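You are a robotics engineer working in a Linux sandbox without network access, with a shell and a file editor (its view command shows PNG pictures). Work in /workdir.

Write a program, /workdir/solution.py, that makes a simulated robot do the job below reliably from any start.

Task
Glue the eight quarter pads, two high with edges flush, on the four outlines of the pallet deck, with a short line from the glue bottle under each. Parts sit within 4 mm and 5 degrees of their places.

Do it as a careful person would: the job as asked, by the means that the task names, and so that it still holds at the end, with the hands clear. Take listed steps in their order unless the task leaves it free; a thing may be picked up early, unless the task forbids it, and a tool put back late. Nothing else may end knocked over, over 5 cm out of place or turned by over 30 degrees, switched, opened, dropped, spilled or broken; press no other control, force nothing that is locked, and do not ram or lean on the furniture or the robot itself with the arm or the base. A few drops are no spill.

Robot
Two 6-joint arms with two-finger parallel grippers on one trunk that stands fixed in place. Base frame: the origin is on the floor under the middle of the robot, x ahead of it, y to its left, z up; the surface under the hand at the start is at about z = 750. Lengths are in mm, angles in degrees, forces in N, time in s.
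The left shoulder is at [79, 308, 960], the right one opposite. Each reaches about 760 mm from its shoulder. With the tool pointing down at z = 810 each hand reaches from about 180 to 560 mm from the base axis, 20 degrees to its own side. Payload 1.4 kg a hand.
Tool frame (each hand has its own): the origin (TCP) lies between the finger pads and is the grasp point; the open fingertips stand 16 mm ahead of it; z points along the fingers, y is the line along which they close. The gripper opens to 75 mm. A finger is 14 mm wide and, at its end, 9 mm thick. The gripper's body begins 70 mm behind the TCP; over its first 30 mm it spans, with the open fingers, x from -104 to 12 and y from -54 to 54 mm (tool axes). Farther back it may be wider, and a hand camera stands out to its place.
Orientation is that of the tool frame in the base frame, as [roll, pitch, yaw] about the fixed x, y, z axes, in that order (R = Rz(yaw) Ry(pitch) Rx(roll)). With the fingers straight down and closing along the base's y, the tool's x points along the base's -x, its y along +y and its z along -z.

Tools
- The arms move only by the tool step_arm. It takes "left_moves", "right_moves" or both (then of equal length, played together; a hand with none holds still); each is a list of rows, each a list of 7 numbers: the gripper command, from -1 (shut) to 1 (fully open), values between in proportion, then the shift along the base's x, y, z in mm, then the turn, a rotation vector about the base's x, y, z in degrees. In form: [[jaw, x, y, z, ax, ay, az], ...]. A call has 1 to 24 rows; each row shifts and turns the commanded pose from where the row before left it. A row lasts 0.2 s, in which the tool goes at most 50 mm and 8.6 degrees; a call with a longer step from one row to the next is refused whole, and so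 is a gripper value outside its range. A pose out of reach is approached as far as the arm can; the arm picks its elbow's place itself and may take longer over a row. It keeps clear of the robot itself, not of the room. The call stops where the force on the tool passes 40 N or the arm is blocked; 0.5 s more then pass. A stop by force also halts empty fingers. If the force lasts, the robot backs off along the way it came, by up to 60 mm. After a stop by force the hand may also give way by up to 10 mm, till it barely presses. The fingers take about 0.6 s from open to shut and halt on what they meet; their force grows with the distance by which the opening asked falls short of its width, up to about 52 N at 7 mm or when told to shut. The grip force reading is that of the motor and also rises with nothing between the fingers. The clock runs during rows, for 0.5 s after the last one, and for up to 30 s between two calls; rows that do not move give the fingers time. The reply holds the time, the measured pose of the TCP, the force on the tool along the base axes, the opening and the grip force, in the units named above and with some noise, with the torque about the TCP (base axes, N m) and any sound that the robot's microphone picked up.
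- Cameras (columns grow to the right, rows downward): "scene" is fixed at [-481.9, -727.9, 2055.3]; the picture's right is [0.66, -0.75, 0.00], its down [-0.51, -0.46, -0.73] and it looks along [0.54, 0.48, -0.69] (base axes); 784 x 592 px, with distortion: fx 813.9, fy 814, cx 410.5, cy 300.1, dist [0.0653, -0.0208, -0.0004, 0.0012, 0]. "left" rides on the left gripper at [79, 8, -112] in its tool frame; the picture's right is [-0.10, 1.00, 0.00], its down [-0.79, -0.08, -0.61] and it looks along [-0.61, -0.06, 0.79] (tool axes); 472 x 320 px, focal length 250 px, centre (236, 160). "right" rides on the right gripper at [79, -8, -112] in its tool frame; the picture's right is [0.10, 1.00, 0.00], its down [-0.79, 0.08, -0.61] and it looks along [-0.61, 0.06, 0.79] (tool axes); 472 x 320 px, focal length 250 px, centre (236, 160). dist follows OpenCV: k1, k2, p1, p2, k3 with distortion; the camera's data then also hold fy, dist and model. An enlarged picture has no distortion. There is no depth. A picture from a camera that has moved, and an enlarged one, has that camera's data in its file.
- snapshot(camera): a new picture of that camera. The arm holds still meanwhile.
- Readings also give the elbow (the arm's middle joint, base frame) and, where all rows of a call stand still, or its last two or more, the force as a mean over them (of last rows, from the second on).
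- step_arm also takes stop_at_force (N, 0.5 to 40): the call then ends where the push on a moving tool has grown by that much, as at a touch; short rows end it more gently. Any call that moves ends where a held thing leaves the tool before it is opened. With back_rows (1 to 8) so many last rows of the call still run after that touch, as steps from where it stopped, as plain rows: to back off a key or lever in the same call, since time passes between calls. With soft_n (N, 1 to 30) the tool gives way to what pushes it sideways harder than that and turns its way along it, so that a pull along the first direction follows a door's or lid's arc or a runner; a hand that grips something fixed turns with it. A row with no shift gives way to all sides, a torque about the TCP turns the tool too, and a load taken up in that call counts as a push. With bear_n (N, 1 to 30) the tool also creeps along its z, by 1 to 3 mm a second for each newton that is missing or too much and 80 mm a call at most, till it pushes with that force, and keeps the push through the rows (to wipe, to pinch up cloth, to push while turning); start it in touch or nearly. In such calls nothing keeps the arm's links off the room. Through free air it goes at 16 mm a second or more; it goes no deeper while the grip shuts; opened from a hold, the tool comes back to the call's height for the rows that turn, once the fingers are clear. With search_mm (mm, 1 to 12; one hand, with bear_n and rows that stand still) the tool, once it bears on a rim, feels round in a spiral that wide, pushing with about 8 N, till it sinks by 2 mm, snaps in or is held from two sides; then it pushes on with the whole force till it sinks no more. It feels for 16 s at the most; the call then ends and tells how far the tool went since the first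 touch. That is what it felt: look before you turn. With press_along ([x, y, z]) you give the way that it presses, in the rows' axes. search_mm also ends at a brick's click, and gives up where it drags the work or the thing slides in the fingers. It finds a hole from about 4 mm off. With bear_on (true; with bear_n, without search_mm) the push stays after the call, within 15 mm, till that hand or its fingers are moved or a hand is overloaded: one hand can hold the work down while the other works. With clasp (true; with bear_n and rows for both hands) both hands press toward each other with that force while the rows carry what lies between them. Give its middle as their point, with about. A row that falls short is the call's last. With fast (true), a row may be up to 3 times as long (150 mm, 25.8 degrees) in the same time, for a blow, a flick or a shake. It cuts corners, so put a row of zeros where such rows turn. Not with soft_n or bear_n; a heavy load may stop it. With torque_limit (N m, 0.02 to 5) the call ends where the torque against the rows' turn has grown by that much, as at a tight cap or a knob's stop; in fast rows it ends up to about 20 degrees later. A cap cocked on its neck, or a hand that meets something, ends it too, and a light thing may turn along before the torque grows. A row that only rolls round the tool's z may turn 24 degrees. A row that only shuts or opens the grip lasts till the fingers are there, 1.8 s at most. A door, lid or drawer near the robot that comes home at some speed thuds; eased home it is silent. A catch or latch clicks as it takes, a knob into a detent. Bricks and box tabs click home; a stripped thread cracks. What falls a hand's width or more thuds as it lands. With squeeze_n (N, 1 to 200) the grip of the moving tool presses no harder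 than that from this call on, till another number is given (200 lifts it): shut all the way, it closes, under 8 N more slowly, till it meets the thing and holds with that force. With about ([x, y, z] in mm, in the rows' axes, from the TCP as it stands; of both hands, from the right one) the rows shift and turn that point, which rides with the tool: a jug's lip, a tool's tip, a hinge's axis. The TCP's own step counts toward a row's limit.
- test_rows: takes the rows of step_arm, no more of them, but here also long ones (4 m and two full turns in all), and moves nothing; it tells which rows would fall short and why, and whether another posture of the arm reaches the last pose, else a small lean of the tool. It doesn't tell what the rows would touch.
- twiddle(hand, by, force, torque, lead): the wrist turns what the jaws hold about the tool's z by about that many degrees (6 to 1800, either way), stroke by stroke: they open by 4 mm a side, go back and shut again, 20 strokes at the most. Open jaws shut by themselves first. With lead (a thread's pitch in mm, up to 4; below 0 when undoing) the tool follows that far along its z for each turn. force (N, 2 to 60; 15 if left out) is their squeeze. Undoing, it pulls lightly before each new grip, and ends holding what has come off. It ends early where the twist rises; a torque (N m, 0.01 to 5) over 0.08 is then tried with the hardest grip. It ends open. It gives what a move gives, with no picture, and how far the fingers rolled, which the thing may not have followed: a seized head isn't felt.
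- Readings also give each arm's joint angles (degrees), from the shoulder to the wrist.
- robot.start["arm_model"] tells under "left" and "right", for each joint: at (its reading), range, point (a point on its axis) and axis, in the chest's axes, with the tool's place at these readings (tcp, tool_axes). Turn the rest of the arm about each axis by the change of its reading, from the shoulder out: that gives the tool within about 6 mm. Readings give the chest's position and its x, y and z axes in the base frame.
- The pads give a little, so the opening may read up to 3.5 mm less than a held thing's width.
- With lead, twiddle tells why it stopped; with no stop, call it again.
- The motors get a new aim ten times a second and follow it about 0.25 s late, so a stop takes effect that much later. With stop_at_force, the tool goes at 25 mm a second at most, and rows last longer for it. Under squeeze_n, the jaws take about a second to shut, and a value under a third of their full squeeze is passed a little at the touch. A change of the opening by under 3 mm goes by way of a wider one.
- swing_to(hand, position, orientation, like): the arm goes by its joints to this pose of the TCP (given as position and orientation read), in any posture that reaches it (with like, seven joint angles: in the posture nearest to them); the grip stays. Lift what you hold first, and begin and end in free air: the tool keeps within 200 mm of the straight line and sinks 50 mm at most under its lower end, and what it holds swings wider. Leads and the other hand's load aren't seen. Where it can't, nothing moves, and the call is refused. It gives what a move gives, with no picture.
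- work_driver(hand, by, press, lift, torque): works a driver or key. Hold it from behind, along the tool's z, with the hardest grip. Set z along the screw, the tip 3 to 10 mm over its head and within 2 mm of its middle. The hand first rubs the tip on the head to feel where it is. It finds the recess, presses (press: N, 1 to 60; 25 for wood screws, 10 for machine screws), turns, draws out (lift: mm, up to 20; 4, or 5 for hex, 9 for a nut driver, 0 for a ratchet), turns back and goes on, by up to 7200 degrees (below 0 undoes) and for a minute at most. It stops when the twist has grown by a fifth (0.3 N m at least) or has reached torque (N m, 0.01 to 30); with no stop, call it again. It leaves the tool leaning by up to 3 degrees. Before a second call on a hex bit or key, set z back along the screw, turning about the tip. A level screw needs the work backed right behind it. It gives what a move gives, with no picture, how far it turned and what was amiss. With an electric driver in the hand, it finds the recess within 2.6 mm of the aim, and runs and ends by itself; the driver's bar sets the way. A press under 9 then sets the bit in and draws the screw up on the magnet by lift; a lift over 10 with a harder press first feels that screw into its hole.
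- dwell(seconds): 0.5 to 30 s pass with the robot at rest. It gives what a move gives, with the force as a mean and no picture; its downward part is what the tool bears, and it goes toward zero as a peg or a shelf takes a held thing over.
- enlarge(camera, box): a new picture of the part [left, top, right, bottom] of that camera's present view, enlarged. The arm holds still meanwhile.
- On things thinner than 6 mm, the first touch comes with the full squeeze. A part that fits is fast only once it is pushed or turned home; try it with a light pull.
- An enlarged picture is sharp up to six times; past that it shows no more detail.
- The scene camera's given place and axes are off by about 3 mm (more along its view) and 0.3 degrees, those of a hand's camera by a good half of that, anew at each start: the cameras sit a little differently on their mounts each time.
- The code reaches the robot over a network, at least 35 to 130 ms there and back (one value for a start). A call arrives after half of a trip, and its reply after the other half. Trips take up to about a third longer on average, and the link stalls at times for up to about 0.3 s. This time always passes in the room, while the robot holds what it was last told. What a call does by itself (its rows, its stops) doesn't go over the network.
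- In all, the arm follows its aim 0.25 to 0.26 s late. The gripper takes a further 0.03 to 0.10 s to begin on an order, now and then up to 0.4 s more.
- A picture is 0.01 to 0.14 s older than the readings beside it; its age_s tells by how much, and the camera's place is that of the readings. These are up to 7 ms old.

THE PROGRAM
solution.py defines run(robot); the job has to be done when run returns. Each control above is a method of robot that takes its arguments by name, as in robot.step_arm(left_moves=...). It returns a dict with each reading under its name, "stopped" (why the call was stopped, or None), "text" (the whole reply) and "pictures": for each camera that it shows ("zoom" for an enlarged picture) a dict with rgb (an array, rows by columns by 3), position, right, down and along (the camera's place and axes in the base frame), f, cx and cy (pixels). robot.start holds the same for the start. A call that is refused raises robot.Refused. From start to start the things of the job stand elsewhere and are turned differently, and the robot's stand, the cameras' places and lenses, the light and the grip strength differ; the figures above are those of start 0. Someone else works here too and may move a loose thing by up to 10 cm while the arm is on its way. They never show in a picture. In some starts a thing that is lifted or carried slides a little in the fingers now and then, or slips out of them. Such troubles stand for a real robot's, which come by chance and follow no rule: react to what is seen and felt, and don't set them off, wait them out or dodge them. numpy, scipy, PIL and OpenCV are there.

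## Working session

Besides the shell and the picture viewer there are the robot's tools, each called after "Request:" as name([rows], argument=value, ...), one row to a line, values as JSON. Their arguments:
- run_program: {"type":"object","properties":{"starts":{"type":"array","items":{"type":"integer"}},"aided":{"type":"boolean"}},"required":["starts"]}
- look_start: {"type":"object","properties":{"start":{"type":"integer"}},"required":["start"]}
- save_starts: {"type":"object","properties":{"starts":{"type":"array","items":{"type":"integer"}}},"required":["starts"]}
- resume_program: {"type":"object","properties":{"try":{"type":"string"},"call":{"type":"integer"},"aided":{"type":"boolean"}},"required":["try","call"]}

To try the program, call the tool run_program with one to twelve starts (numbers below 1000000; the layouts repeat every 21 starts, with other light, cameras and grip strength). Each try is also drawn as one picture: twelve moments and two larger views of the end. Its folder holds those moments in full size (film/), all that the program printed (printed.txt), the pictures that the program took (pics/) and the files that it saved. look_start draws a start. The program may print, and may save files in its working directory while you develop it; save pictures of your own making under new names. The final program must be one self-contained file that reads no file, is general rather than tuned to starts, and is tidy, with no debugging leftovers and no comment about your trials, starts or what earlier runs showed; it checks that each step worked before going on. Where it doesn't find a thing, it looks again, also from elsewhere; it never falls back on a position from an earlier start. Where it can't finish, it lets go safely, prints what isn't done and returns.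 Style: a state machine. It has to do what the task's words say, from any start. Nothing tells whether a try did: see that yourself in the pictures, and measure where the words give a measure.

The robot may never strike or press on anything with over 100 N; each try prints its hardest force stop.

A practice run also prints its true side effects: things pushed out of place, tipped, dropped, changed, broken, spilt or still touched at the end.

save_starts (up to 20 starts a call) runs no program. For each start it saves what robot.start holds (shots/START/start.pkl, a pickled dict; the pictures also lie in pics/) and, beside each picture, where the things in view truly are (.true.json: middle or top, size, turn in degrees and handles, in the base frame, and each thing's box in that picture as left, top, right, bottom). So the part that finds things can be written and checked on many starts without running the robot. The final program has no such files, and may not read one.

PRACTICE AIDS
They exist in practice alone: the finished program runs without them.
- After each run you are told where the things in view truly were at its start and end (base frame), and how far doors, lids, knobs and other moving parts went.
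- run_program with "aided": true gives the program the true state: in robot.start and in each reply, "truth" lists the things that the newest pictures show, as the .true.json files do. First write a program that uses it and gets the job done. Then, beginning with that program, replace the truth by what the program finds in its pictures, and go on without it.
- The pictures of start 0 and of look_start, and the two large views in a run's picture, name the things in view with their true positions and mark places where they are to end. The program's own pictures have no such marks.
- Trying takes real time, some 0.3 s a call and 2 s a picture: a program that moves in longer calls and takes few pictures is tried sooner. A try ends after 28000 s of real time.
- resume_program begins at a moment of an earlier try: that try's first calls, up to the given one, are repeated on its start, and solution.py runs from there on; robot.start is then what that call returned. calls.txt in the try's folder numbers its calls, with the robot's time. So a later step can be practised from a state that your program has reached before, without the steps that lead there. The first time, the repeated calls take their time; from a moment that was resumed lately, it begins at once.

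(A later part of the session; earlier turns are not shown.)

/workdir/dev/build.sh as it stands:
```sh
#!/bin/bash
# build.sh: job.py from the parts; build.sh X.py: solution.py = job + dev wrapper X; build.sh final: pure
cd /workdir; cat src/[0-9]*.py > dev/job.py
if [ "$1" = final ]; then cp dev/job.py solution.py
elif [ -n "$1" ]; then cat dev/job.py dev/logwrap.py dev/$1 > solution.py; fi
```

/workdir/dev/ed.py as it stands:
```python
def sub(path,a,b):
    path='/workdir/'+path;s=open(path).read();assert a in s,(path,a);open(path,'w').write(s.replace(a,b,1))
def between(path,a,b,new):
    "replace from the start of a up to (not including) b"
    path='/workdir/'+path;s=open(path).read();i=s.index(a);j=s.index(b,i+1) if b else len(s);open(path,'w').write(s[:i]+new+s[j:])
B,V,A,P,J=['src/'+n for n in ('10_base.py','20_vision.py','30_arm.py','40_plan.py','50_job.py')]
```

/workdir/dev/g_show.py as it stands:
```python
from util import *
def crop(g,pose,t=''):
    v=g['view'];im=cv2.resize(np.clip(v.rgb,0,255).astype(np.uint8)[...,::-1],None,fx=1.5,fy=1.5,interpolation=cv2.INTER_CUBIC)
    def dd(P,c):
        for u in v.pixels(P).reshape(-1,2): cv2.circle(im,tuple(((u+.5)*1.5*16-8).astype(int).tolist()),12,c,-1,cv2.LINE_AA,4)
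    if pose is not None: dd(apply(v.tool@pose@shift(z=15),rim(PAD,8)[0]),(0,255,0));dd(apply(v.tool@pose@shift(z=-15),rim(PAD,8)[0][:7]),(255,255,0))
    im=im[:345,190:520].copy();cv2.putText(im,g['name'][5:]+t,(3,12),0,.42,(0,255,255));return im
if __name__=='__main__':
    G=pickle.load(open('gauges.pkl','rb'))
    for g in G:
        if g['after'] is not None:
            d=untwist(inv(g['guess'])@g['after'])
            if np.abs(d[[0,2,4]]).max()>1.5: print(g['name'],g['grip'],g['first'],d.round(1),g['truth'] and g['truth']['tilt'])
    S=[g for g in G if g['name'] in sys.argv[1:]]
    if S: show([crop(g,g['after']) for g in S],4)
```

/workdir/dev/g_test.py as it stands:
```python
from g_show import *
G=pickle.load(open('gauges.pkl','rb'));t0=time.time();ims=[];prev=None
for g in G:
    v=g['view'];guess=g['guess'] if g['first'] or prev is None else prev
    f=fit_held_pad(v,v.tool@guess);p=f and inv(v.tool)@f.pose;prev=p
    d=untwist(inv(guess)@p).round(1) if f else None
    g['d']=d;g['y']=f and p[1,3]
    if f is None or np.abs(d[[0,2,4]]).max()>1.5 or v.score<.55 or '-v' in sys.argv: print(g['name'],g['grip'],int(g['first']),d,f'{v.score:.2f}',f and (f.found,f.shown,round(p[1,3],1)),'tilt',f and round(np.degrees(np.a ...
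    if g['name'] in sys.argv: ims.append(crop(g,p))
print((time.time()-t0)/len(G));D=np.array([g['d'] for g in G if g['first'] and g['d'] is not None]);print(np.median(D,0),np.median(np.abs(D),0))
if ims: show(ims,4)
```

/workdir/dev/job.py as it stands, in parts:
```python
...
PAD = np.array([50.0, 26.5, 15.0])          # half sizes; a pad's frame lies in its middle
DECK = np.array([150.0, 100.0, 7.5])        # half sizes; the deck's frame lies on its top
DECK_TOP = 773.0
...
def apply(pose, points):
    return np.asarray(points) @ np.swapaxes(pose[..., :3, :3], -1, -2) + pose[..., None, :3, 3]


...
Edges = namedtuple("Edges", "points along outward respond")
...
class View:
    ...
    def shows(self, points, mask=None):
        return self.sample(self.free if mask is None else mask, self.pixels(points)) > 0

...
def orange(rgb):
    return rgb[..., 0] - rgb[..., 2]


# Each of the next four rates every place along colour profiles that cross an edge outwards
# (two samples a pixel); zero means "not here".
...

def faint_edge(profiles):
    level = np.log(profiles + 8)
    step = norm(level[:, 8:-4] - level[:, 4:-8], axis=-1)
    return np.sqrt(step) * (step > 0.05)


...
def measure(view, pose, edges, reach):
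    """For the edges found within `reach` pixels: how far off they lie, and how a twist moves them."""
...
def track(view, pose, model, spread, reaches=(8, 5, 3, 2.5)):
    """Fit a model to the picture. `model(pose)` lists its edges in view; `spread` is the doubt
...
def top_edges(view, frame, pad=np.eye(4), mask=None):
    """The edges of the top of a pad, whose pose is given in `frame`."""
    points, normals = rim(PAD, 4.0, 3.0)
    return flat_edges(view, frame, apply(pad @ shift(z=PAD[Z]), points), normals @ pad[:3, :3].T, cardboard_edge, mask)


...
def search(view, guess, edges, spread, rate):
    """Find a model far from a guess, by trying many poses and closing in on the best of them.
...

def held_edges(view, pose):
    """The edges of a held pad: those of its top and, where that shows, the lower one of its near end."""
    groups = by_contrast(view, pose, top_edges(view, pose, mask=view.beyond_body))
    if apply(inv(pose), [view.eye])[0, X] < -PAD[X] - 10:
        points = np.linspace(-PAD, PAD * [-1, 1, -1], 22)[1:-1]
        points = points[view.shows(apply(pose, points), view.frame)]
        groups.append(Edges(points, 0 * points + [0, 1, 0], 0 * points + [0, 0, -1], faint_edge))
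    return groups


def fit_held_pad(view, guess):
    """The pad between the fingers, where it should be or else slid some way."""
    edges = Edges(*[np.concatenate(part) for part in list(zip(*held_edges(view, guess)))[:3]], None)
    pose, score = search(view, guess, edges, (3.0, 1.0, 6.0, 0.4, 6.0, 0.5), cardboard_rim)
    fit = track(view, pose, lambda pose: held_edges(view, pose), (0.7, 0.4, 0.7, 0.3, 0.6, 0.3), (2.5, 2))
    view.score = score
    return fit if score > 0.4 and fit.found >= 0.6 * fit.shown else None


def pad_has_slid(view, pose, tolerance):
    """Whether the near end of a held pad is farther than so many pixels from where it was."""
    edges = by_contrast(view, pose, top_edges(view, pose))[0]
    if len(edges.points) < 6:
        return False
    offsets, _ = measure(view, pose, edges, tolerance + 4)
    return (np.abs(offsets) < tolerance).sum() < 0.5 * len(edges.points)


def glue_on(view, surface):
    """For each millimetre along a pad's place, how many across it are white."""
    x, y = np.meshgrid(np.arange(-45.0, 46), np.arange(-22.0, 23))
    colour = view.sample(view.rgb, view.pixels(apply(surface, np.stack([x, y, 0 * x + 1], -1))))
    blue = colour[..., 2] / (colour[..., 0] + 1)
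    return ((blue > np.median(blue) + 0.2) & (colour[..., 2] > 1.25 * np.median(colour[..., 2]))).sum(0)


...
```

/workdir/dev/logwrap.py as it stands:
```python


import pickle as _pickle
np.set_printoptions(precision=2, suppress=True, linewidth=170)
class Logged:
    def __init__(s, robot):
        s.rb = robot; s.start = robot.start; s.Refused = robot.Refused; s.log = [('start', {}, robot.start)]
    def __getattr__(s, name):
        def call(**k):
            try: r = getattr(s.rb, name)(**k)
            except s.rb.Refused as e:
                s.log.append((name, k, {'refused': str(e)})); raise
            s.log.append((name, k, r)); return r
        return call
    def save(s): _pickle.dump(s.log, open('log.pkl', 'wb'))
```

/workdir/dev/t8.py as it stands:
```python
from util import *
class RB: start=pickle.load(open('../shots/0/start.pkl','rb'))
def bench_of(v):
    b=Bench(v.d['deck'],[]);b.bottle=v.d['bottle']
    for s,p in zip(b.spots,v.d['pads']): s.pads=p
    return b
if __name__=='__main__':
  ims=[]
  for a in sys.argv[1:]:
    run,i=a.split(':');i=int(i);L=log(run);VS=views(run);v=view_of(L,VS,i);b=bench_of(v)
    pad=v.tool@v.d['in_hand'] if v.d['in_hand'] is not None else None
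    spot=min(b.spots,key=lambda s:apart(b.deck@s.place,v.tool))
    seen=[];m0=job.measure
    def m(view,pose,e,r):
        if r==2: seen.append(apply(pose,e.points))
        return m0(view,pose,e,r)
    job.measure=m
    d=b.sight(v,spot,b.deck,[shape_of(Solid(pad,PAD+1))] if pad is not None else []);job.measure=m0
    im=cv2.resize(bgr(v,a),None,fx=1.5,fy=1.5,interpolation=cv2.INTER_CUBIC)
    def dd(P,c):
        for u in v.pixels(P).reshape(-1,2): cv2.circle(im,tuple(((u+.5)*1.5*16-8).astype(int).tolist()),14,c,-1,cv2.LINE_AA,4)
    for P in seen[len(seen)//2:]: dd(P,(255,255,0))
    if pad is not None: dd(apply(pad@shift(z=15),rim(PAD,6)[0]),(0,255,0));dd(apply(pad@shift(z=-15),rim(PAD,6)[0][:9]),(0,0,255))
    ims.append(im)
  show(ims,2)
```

View /workdir/tmp/m.png

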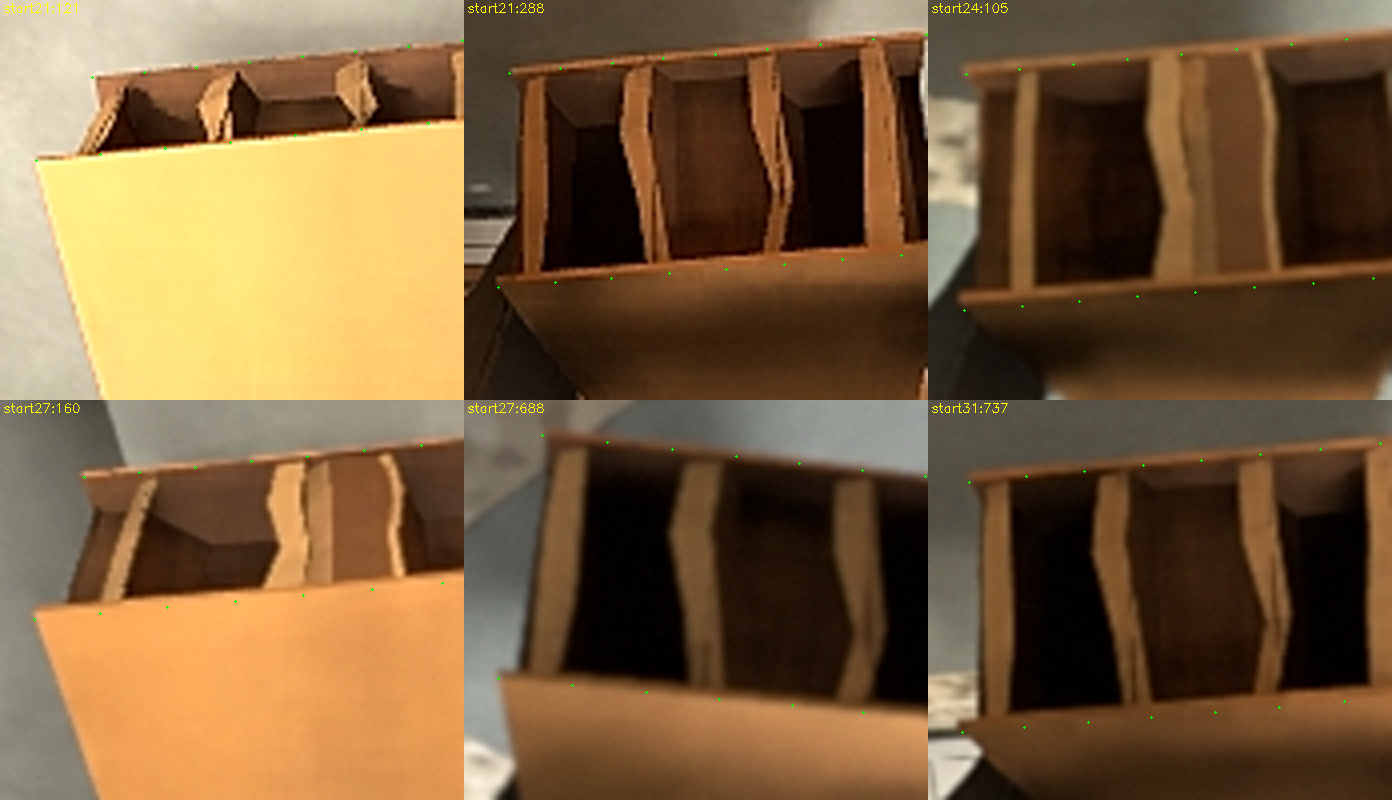

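```bash
cd /workdir/dev; python - <<'E'
from ed import *
between(V,'def held_edges','def fit_held_pad','''def held_edges(view, pose):
    """The edges of a held pad: those of its top and, where its near end shows, of both liners there."""
    points, along, outward, _ = top_edges(view, pose, mask=view.beyond_body)
    if apply(inv(pose), [view.eye])[0, X] < -PAD[X]:
        points[outward[:, X] < 0, Z] -= LINER
    if apply(inv(pose), [view.eye])[0, X] < -PAD[X] - 10:
        low = np.linspace(-PAD, PAD * [-1, 1, -1], 22)[1:-1]
        low = low[view.shows(apply(pose, low), view.frame)]
        points, along, outward = map(np.vstack, ((points, low), (along, 0 * low + [0, 1, 0]), (outward, 0 * low + [0, 0, -1])))
    return Edges(points, along, outward, cardboard_end)


''')
between(V,'def fit_held_pad','def glue_on','''def fit_held_pad(view, guess):
    """The pad between the fingers, where it should be or else slid some way."""
    pose, score = search(view, guess, held_edges(view, guess), (3.0, 1.0, 6.0, 0.4, 6.0, 0.5), cardboard_rim)
    fit = track(view, pose, lambda pose: [held_edges(view, pose)], (1.5, 0.5, 1.5, 0.3, 1.0, 0.3), (3, 2.5, 2))
    view.score = score
    return fit if score > 0.4 and fit.found >= 0.4 * fit.shown else None


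def pad_has_slid(view, pose, tolerance):
    """Whether the near end of a pad's top is farther than so many pixels from where it was."""
    points, along, outward, respond = held_edges(view, pose)
    near = outward[:, X] < 0
    if near.sum() < 6 or apply(inv(pose), [view.eye])[0, X] > -PAD[X] - 10:
        return False
    offsets, _ = measure(view, pose, Edges(points[near], along[near], outward[near], respond), tolerance + 2)
    return (np.abs(offsets) < tolerance).sum() < 0.5 * near.sum()


''')
sub(V,'def faint_edge','''def cardboard_end(profiles):
    amount = orange(profiles)
    drop = amount[:, 4:-8] - amount[:, 8:-4]
    return drop * (drop > 0.12 * amount[:, 4:-8] + 2.5)


def faint_edge''')
sub(V,'next four rates','next five rates')
sub(B,'DECK = np','LINER = 1.2                                 # the thickness of its top and bottom sheets\nDECK = np')
E
./build.sh; cd /workdir/dev; python l_test.py; python g_test.py | tail -2
```

```text
start21:450  right  t20 b-0 r0 y-0  spot 3 L 1 [-1.2 -1.6  2.3] [-1.5 -1.   3.2]
start27:160  left  t10 b-0 r0 y-0  spot 1 L 0 [0.6 0.4 0.5] None
start27:194  left  t10 b-0 r0 y-0  spot 1 L 0 None None
start27:217  left  t10 b-0 r0 y-0  spot 1 L 0 None None
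start27:240  left  t10 b-0 r0 y-0  spot 1 L 0 None None
start27:337  left  t10 b-0 r0 y-0  spot 1 L 0 [2.5 1.1 0.6] [0.9 2.2 2.7]
start27:688  right  t28 b-0 r0 y-0  spot 3 L 1 [-1.3  0.2  0.3] [-2.5 -0.4  0.2]
start33:201  right  t35 b-0 r0 y-0  spot 1 L 0 [ 1.7 -0.4  0.5] [ 1.7 -0.4  0.5]
start33:208 no gauge
start33:462  right  t-20 b-0 r0 y-0  spot 1 L 1 [-0.9 -0.3 -0. ] [-1.7 -0.2  1. ]
all 61 last [-0.39 -0.08  0.45] [0.69 0.57 1.65] first [ 0.03 -0.11  0.5 ] [0.79 0.63 1.31]
t<15 42 last [-0.45 -0.04  0.63] [0.55 0.6  1.83] first [-0.07 -0.06  0.61] [0.73 0.67 1.45]
t>15 19 last [-0.26 -0.18  0.04] [0.92 0.49 1.04] first [ 0.25 -0.2   0.25] [0.88 0.51 0.89]
L0 33 last [-0.31 -0.03  0.33] [0.7  0.63 1.98] first [ 0.17 -0.06  0.37] [0.84 0.68 1.42]
L1 28 last [-0.48 -0.14  0.58] [0.67 0.49 1.13] first [-0.14 -0.16  0.64] [0.7  0.55 1.15]
0.23700959295839877
[ 0.5 -0.1 -0.2  0.   0.3 -0.1] [0.7 0.8 0.4 0.1 0.3 0.1]
```

```bash
cd /workdir; wc -l src/*; cat src/10_base*; cat dev/build.sh; cat dev/x_run.py
```

```text
  237 src/10_base.py
  381 src/20_vision.py
  243 src/30_arm.py
  425 src/40_plan.py
  444 src/50_job.py
 1730 total
"""Glue eight quarter pads, two high and flush, on the four outlines of the pallet deck.

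The job is a state machine (class Job, at the end). Lengths are in mm and angles in degrees.
Poses are 4 x 4 matrices in the base frame; most helpers also take stacks of them.
"""
import re
from collections import namedtuple
from dataclasses import dataclass
from itertools import product

import cv2
import numpy as np
from numpy.linalg import inv, norm
from scipy.ndimage import map_coordinates
from scipy.optimize import least_squares, linear_sum_assignment
from scipy.spatial.transform import Rotation

# ------------------------------------------------------------------------------------ the things

TABLE = 750.0
PAD = np.array([50.0, 26.5, 15.0])          # half sizes; a pad's frame lies in its middle
LINER = 1.2                                 # the thickness of its top and bottom sheets
DECK = np.array([150.0, 100.0, 7.5])        # half sizes; the deck's frame lies on its top
DECK_TOP = 773.0
OUTLINES = [(x, y) for y in (61.5, -61.5) for x in (-88.0, 88.0)]
OUTLINE = (51.5, 28.0)                      # half sizes, to the middle of the printed line
BOTTLE_RADIUS = 21.0                        # the bottle's frame lies at its tip, which points down
BOTTLE_LENGTH = 142.0
LABEL = (78.0, 128.0)                       # the black band, measured from the tip
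HOLDER_FLOOR, HOLDER_RIM = 768.0, 821.0
BENCH = ((-425.0, 470.0), (-150.0, 380.0))  # the free work top round the deck, in the deck's frame


class Trouble(Exception):
    """A step didn't work as it should."""


# -------------------------------------------------------------------------------------- geometry

X, Y, Z = 0, 1, 2


def shift(x=0.0, y=0.0, z=0.0):
    offset = np.stack(np.broadcast_arrays(x, y, z), -1)
    pose = np.tile(np.eye(4), offset.shape[:-1] + (1, 1))
    pose[..., :3, 3] = offset
    return pose


def turn(axis, degrees):
    angle = np.radians(degrees)
    pose = np.tile(np.eye(4), np.shape(angle) + (1, 1))
    i, j = (axis + 1) % 3, (axis + 2) % 3
    pose[..., i, i] = pose[..., j, j] = np.cos(angle)
    pose[..., j, i], pose[..., i, j] = np.sin(angle), -np.sin(angle)
    return pose


def twist(step):
    """The pose for a shift and a rotation vector (six numbers)."""
    step = np.asarray(step, float)
    pose = shift(*step[..., :3].T)
    pose[..., :3, :3] = Rotation.from_rotvec(step[..., 3:], degrees=True).as_matrix()
    return pose


def untwist(pose):
    rotation = Rotation.from_matrix(pose[..., :3, :3]).as_rotvec(degrees=True)
    return np.concatenate([pose[..., :3, 3], rotation], -1)


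def step_between(a, b):
    """The shift and the turn, along the base axes, that lead from one pose to another."""
    step = untwist(b @ inv(a))
    step[..., :3] = b[..., :3, 3] - a[..., :3, 3]
    return step


def apply(pose, points):
    return np.asarray(points) @ np.swapaxes(pose[..., :3, :3], -1, -2) + pose[..., None, :3, 3]


def flat(x, y, z, yaw=0.0):
    return shift(x, y, z) @ turn(Z, yaw)


def heading(vector):
    return np.degrees(np.arctan2(vector[..., 1], vector[..., 0]))


def levelled(pose, z):
    return flat(pose[0, 3], pose[1, 3], z, heading(pose[:3, 0]))


def apart(a, b):
    """The distance between two poses as seen from above."""
    return norm(a[..., :2, 3] - b[..., :2, 3], axis=-1)


def raised(pose, by):
    return shift(z=by) @ pose


def combinations(*values):
    return np.array(list(product(*values)), float).T


def pointing(tilt):
    """Fingers down and leaning towards +x by tilt, with the camera on the -x side."""
    return turn(Y, 180.0 - np.asarray(tilt))


# An upright solid in its own frame: a box of half sizes `half`, its sides rounded out by `radius`.
Solid = namedtuple("Solid", "pose half radius", defaults=(0.0,))


def block(frame, xs, ys, zs):
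    low, high = np.array([xs, ys, zs], float).T
    return Solid(frame @ shift(*(low + high) / 2), (high - low) / 2)


def column(place, radius, bottom, top):
    middle = shift(place[0, 3], place[1, 3], (bottom + top) / 2)
    return Solid(middle, np.array([0.0, 0.0, (top - bottom) / 2]), radius)


def distance(points, solids):
    """The signed distance from each point to the nearest of the solids."""
    def outside(a, b):
        return np.hypot(np.maximum(a, 0), np.maximum(b, 0)) + np.minimum(np.maximum(a, b), 0)

    nearest = np.full(points.shape[:-1], np.inf)
    for pose, half, radius in solids:
        d = np.abs((points - pose[:3, 3]) @ pose[:3, :3]) - half
        nearest = np.minimum(nearest, outside(outside(d[..., 0], d[..., 1]) - radius, d[..., 2]))
    return nearest


def rim(half, spacing, gap=0.0):
    """Points along the sides of a rectangle at z = 0, and their outward normals."""
    points, normals = [], []
    for axis, sign in product((X, Y), (-1, 1)):
        length = half[1 - axis] - gap
        for along in np.linspace(-length, length, int(2 * length / spacing) + 1):
            normals.append(sign * np.eye(3)[axis])
            points.append(normals[-1] * half[axis] + np.eye(3)[1 - axis] * along)
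    return np.array(points), np.array(normals)


# ------------------------------------------------------------------------------------ kinematics

UPPER_ARM, FOREARM, FOREARM_BEND = 264.0, np.hypot(245, 60), np.degrees(np.arctan2(60, 245))
WRIST_TO_TCP = shift(44.0, 0.0, 166.3)
LONGEST_SPAN = 513.5        # from shoulder to forearm's end; the elbow is never quite straight
JOINT_RANGE = np.array([[-148, -88, FOREARM_BEND + 12, -86, 3, -117], [173, 118, 173, 86, 177, 117]])
JOINT_STIFFNESS = np.array([80, 80, 80, 10, 10, 10.0])      # N m per radian
JOINT_FRICTION = np.array([0.24, 0.72, 0.52, 0.46, 0.28, 0.38])   # as a lag in degrees
FINGERTIP = 16.0
SHELF = block(np.eye(4), (-78, 163), (-431, 431), (802, 864))    # the robot's own shoulder plate


def finger(sign, opening):
    """The corners of one finger's cross-sections, in the tool frame."""
    sections = ((FINGERTIP, -7, 7, 9), (0, -12, 7, 9), (-22, -32, 9, 13), (-46, -56, 11, 20), (-70, -80, 12, 27))
    return np.array([(x, sign * (opening / 2 + y), z)
                     for z, back, front, thick in sections for x in (back, front) for y in (0, thick)])


class Chain:
    """The kinematics of one arm (side 1: left, -1: right), whose stand may be a little off."""

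    def __init__(self, side, stand_error=np.zeros(6)):
        self.side = side
        self.stand = shift(60.0, 300.0 * side, 960.0) @ twist(stand_error)

    def links(self, q):
        """The frames of shoulder, elbow, forearm's end, wrist and tool."""
        q = np.moveaxis(np.asarray(q), -1, 0)
        shoulder = self.stand @ turn(Z, -self.side * q[0]) @ shift(20.0)
        elbow = shoulder @ turn(Y, q[1]) @ shift(z=UPPER_ARM)
        forearm = elbow @ turn(Y, q[2] - 90) @ shift(245.0, 0.0, 60.0)
        wrist = forearm @ turn(Y, q[3] - 90) @ shift(z=-74.0)
        hand = wrist @ turn(X, self.side * (q[4] - 90)) @ turn(Z, self.side * q[5]) @ turn(Y, 180.0)
        return shoulder, elbow, forearm, wrist, hand @ WRIST_TO_TCP

    def forward(self, q):
        return self.links(q)[-1]

    def inverse(self, pose):
        """The joint angles for a tool pose; out of reach, the arm is stretched towards it."""
        def corner(a, b, opposite):
            return np.degrees(np.arccos(np.clip((a * a + b * b - opposite ** 2) / (2 * a * b), -1, 1)))

        hand = inv(self.stand) @ pose @ inv(WRIST_TO_TCP)
        wrist = hand[..., :3, 3]
        swing = heading(wrist)
        r = turn(Z, -swing) @ hand @ turn(Y, 180.0)
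        pitch = np.arctan2(r[..., 0, 2], r[..., 2, 2])
        lean = -np.degrees(np.arcsin(np.clip(r[..., 1, 2], -1, 1)))
        spin = np.degrees(np.arctan2(r[..., 1, 0], r[..., 1, 1]))
        out = norm(wrist[..., :2], axis=-1) - 20 + 74 * np.sin(pitch)
        up = wrist[..., 2] + 74 * np.cos(pitch)
        span = np.minimum(np.hypot(out, up), LONGEST_SPAN)
        shoulder = np.degrees(np.arctan2(out, up)) - corner(UPPER_ARM, span, FOREARM)
        elbow = 180 - corner(UPPER_ARM, FOREARM, span) + FOREARM_BEND
        nod = np.degrees(pitch) - shoulder - elbow + 180
        return np.stack([-self.side * swing, shoulder, elbow, nod, 90 + self.side * lean, self.side * spin], -1)

    def weight_moments(self, q):
        """How hard the arm's own weight bears on each joint, in rough units."""
        frames = self.links(q)
        r = [(frame[..., :3, 3] * frames[0][..., :3, 0]).sum(-1) / 100 for frame in frames]
        masses = [((r[0] + r[1]) / 2, 1.4), ((r[1] + r[2]) / 2, 1.0), (r[3], 0.8), ((r[3] + r[4]) / 2, 0.7)]
        moments = [sum((at - r[j]) * mass for at, mass in masses[j:]) for j in range(3)]
        sideways = 0.6 * self.side * (frames[4][..., :3, 2] * frames[0][..., :3, 1]).sum(-1)
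        return np.stack([0 * sideways, *moments, sideways, 0 * sideways], -1)

    def give(self, q, force, point):
        """How far the joints give way when the hand exerts a force at a point of the tool frame."""
        places = apply(self.forward(q[:, None] + np.vstack([np.zeros(6), 0.01 * np.eye(6)])), [point])[:, :, 0]
        levers = (places[:, 1:] - places[:, :1]) / np.radians(0.01) / 1000
        return np.degrees(levers @ np.asarray(force, float) / JOINT_STIFFNESS)

    def clearance(self, q, opening, solids, load=None):
        """The gap between the solids and balls that cover the arm, its hand and what that holds."""
        shoulder, elbow, forearm, wrist, tool = self.links(q)
        hand = [(*point, 1.5) for sign in (-1, 1) for point in finger(sign, opening)]
        hand += [(x, y, -87, 21) for x in (-88, -60, -32, -4) for y in (-45, -15, 15, 45)]
        hand += [(-44, 0, -128, 42), (-44, 0, -166, 42), (40, 0, -115, 16), (84, 0, -119, 29)]
        hand = np.array(hand, float) if load is None else np.vstack([hand, load])
        centres = np.concatenate([apply(tool, hand[:, :3]), apply(wrist, [(55, 0, 0)]), apply(elbow, [(0, 0, 0)]),
                                  apply(forearm, [(0, 0, 0), (-70, 0, 0), (-140, 0, 0)])], -2)
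        upper_arm = np.linspace(raised(shoulder, -90.0)[..., :3, 3], elbow[..., :3, 3], 8, axis=-2)
        camera = apply(tool, [(84, 0, -119)])
        camera_gap = np.minimum(norm(upper_arm - camera, axis=-1).min(-1) - 104, camera[..., 0, Z] - 26 - TABLE)
        return np.minimum((distance(centres, solids) - np.r_[hand[:, 3], 44, 50, 45, 40, 40]).min(-1), camera_gap)

#!/bin/bash
# build.sh: job.py from the parts; build.sh X.py: solution.py = job + dev wrapper X; build.sh final: pure
cd /workdir; cat src/[0-9]*.py > dev/job.py
if [ "$1" = final ]; then cp dev/job.py solution.py
elif [ -n "$1" ]; then cat dev/job.py dev/logwrap.py dev/$1 > solution.py; fi
import sys as _sys, time as _time, io as _io
_STATES="find_deck calibrate survey plan pull pick gauge_pad set_down lay check_pad take_bottle draw_lines return_bottle inspect_glue recover search right_pad".split()
_TR=[];_ST={};_OFF=[0]
def _trace(cls,name,show):
    f=getattr(cls,name)
    def g(*a,**k):
        r=f(*a,**k);show(r,*a,**k);return r
    g.__name__=name;setattr(cls,name,g)
def _say(*a): _TR.append(f'{_J.now:6.1f} #{len(_RB.log)-1} '+' '.join(str(x) for x in a))
class _P(_pickle.Pickler):
    def persistent_id(s,o):
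        if o is _RB: return 'robot'
        if isinstance(o,type) and globals().get(o.__name__) is o: return o.__name__
        if isinstance(o,dict) and 'pictures' in o and 'text' in o: return None
class _U(_pickle.Unpickler):
    def persistent_load(s,n): return _RB if n=='robot' else globals()[n]
def _dump(job):
    keep=[a.reply for a in job.arms]
    for a in job.arms: a.reply={k:v for k,v in a.reply.items() if k!='pictures'}
    st=job.state;job.state=None;b=_io.BytesIO();_P(b).dump(job);job.state=st
    for a,r in zip(job.arms,keep): a.reply=r
    return b.getvalue()
def _gn(g):
    y,r,t=Rotation.from_matrix((g@inv(pointing(0)))[:3,:3]).as_euler('ZXY',degrees=True);return f't{-t:.0f} b{-g[0,3]:.0f} r{r:.0f} y{y:.0f}'
def _wrap(name):
    f=getattr(Job,name)
    def g(s):
        t=s.task
        _ST[len(_RB.log)-1]=(name,_dump(s))
        if name!='plan': _say('==',name,s.arm.hand if not t else t.arm.hand, *( [t.start[:2,3].round(),_gn(t.grip),'->',(s.bench.spots.index(t.spot) if t.spot else t.goal[:2,3].round()),round(t.cost)] if name=='pick' else [t.pad.pose[:2,3].round(),t.force,(t.end-t.start)[:3,3].round(),t.length,round(t.cost)] if name=='pull' else []))
        n=len(t.spot.pads) if name=='lay' else 0
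        try: r=f(s)
        except Trouble as e: _say('!! trouble',e);raise
        if name=='survey': _say('pads',[(*p.pose[:2,3].round().astype(int).tolist(),p.hits) for p in s.bench.loose],'bottle',s.bench.bottle is not None and s.bench.bottle[:2,3])
        if name=='calibrate': _say('deck',untwist(s.bench.deck),len(s.sightings))
        if name=='pull': _say('pulled',untwist(t.pad.pose).round(),t.pad in s.bench.loose)
        if name=='lay' and len(t.spot.pads)>n: _say('laid',s.bench.spots.index(t.spot),untwist(inv(t.spot.place)@nearer_end(t.spot.pads[-1],t.spot.place)))
        return r
    g.__name__=name;setattr(Job,name,g)
for _n in [n for n in _STATES if hasattr(Job,n)]: _wrap(_n)
_trace(Job,'set_in_hand',lambda r,s,p:_say('  hand',untwist(s.in_hand@s.task.grip) if s.task and hasattr(s.task,'grip') else '',round(s.arm.opening,1),_LF[0] and (_LF[0].found,_LF[0].shown)))
def _sight(r,b,view,spot,*a,**k):
    e=''
    if r is not None and _J.holding=='pad': e=untwist(inv(r@_J.task.goal)@view.tool@_J.in_hand)
    _say('  sight',None if r is None else untwist(inv(b.deck@spot.place)@r@spot.place).round(1),_LF[0].found,_LF[0].shown,'err',e)
_LF=[None]
_trace(Bench,'sight',_sight)
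_tk=track
def track(*a,**k):
    _LF[0]=_tk(*a,**k);return _LF[0]
_go=glue_on
def glue_on(*a):
    r=_go(*a);_say('  glue',(r>1).sum(),r.sum());return r
_hs=pad_has_slid
def pad_has_slid(*a):
    r=_hs(*a)
    if r: _say('  SLID',a[2])
    return r
_lk=Arm.look
_VS={}
def _look(s):
    v=_lk(s);_VS[len(_RB.log)-1]=dict(hand=s.hand,camera=v.camera,tool=v.tool,in_hand=_J.in_hand,holding=_J.holding,opening=s.opening,deck=_J.bench and _J.bench.deck,pads=_J.bench and [list(x.pads) for x in _J.bench.spots],bottle=_J.bench and _J.bench.bottle);return v
Arm.look=_look
def run(robot):
    global _J,_RB
    _RB=Logged(robot)
    if '_RESUME' in globals():
        import base64,zlib
        n,name,blob=_RESUME;_RB.log+=[('skip',{},{})]*n
        _J=_U(_io.BytesIO(zlib.decompress(base64.b64decode(blob)))).load()
        _J.state=getattr(_J,name)
    else: _J=Job(_RB)
    try: (globals().get('main') or Job.run)(_J)
    finally:
        _RB.save();open('trace.txt','w').write('\n'.join(_TR)+'\n');_pickle.dump(_VS,open('views.pkl','wb'));_pickle.dump(_ST,open('states.pkl','wb'));print('cpu',round(_time.process_time()),'time',round(_J.now))
```

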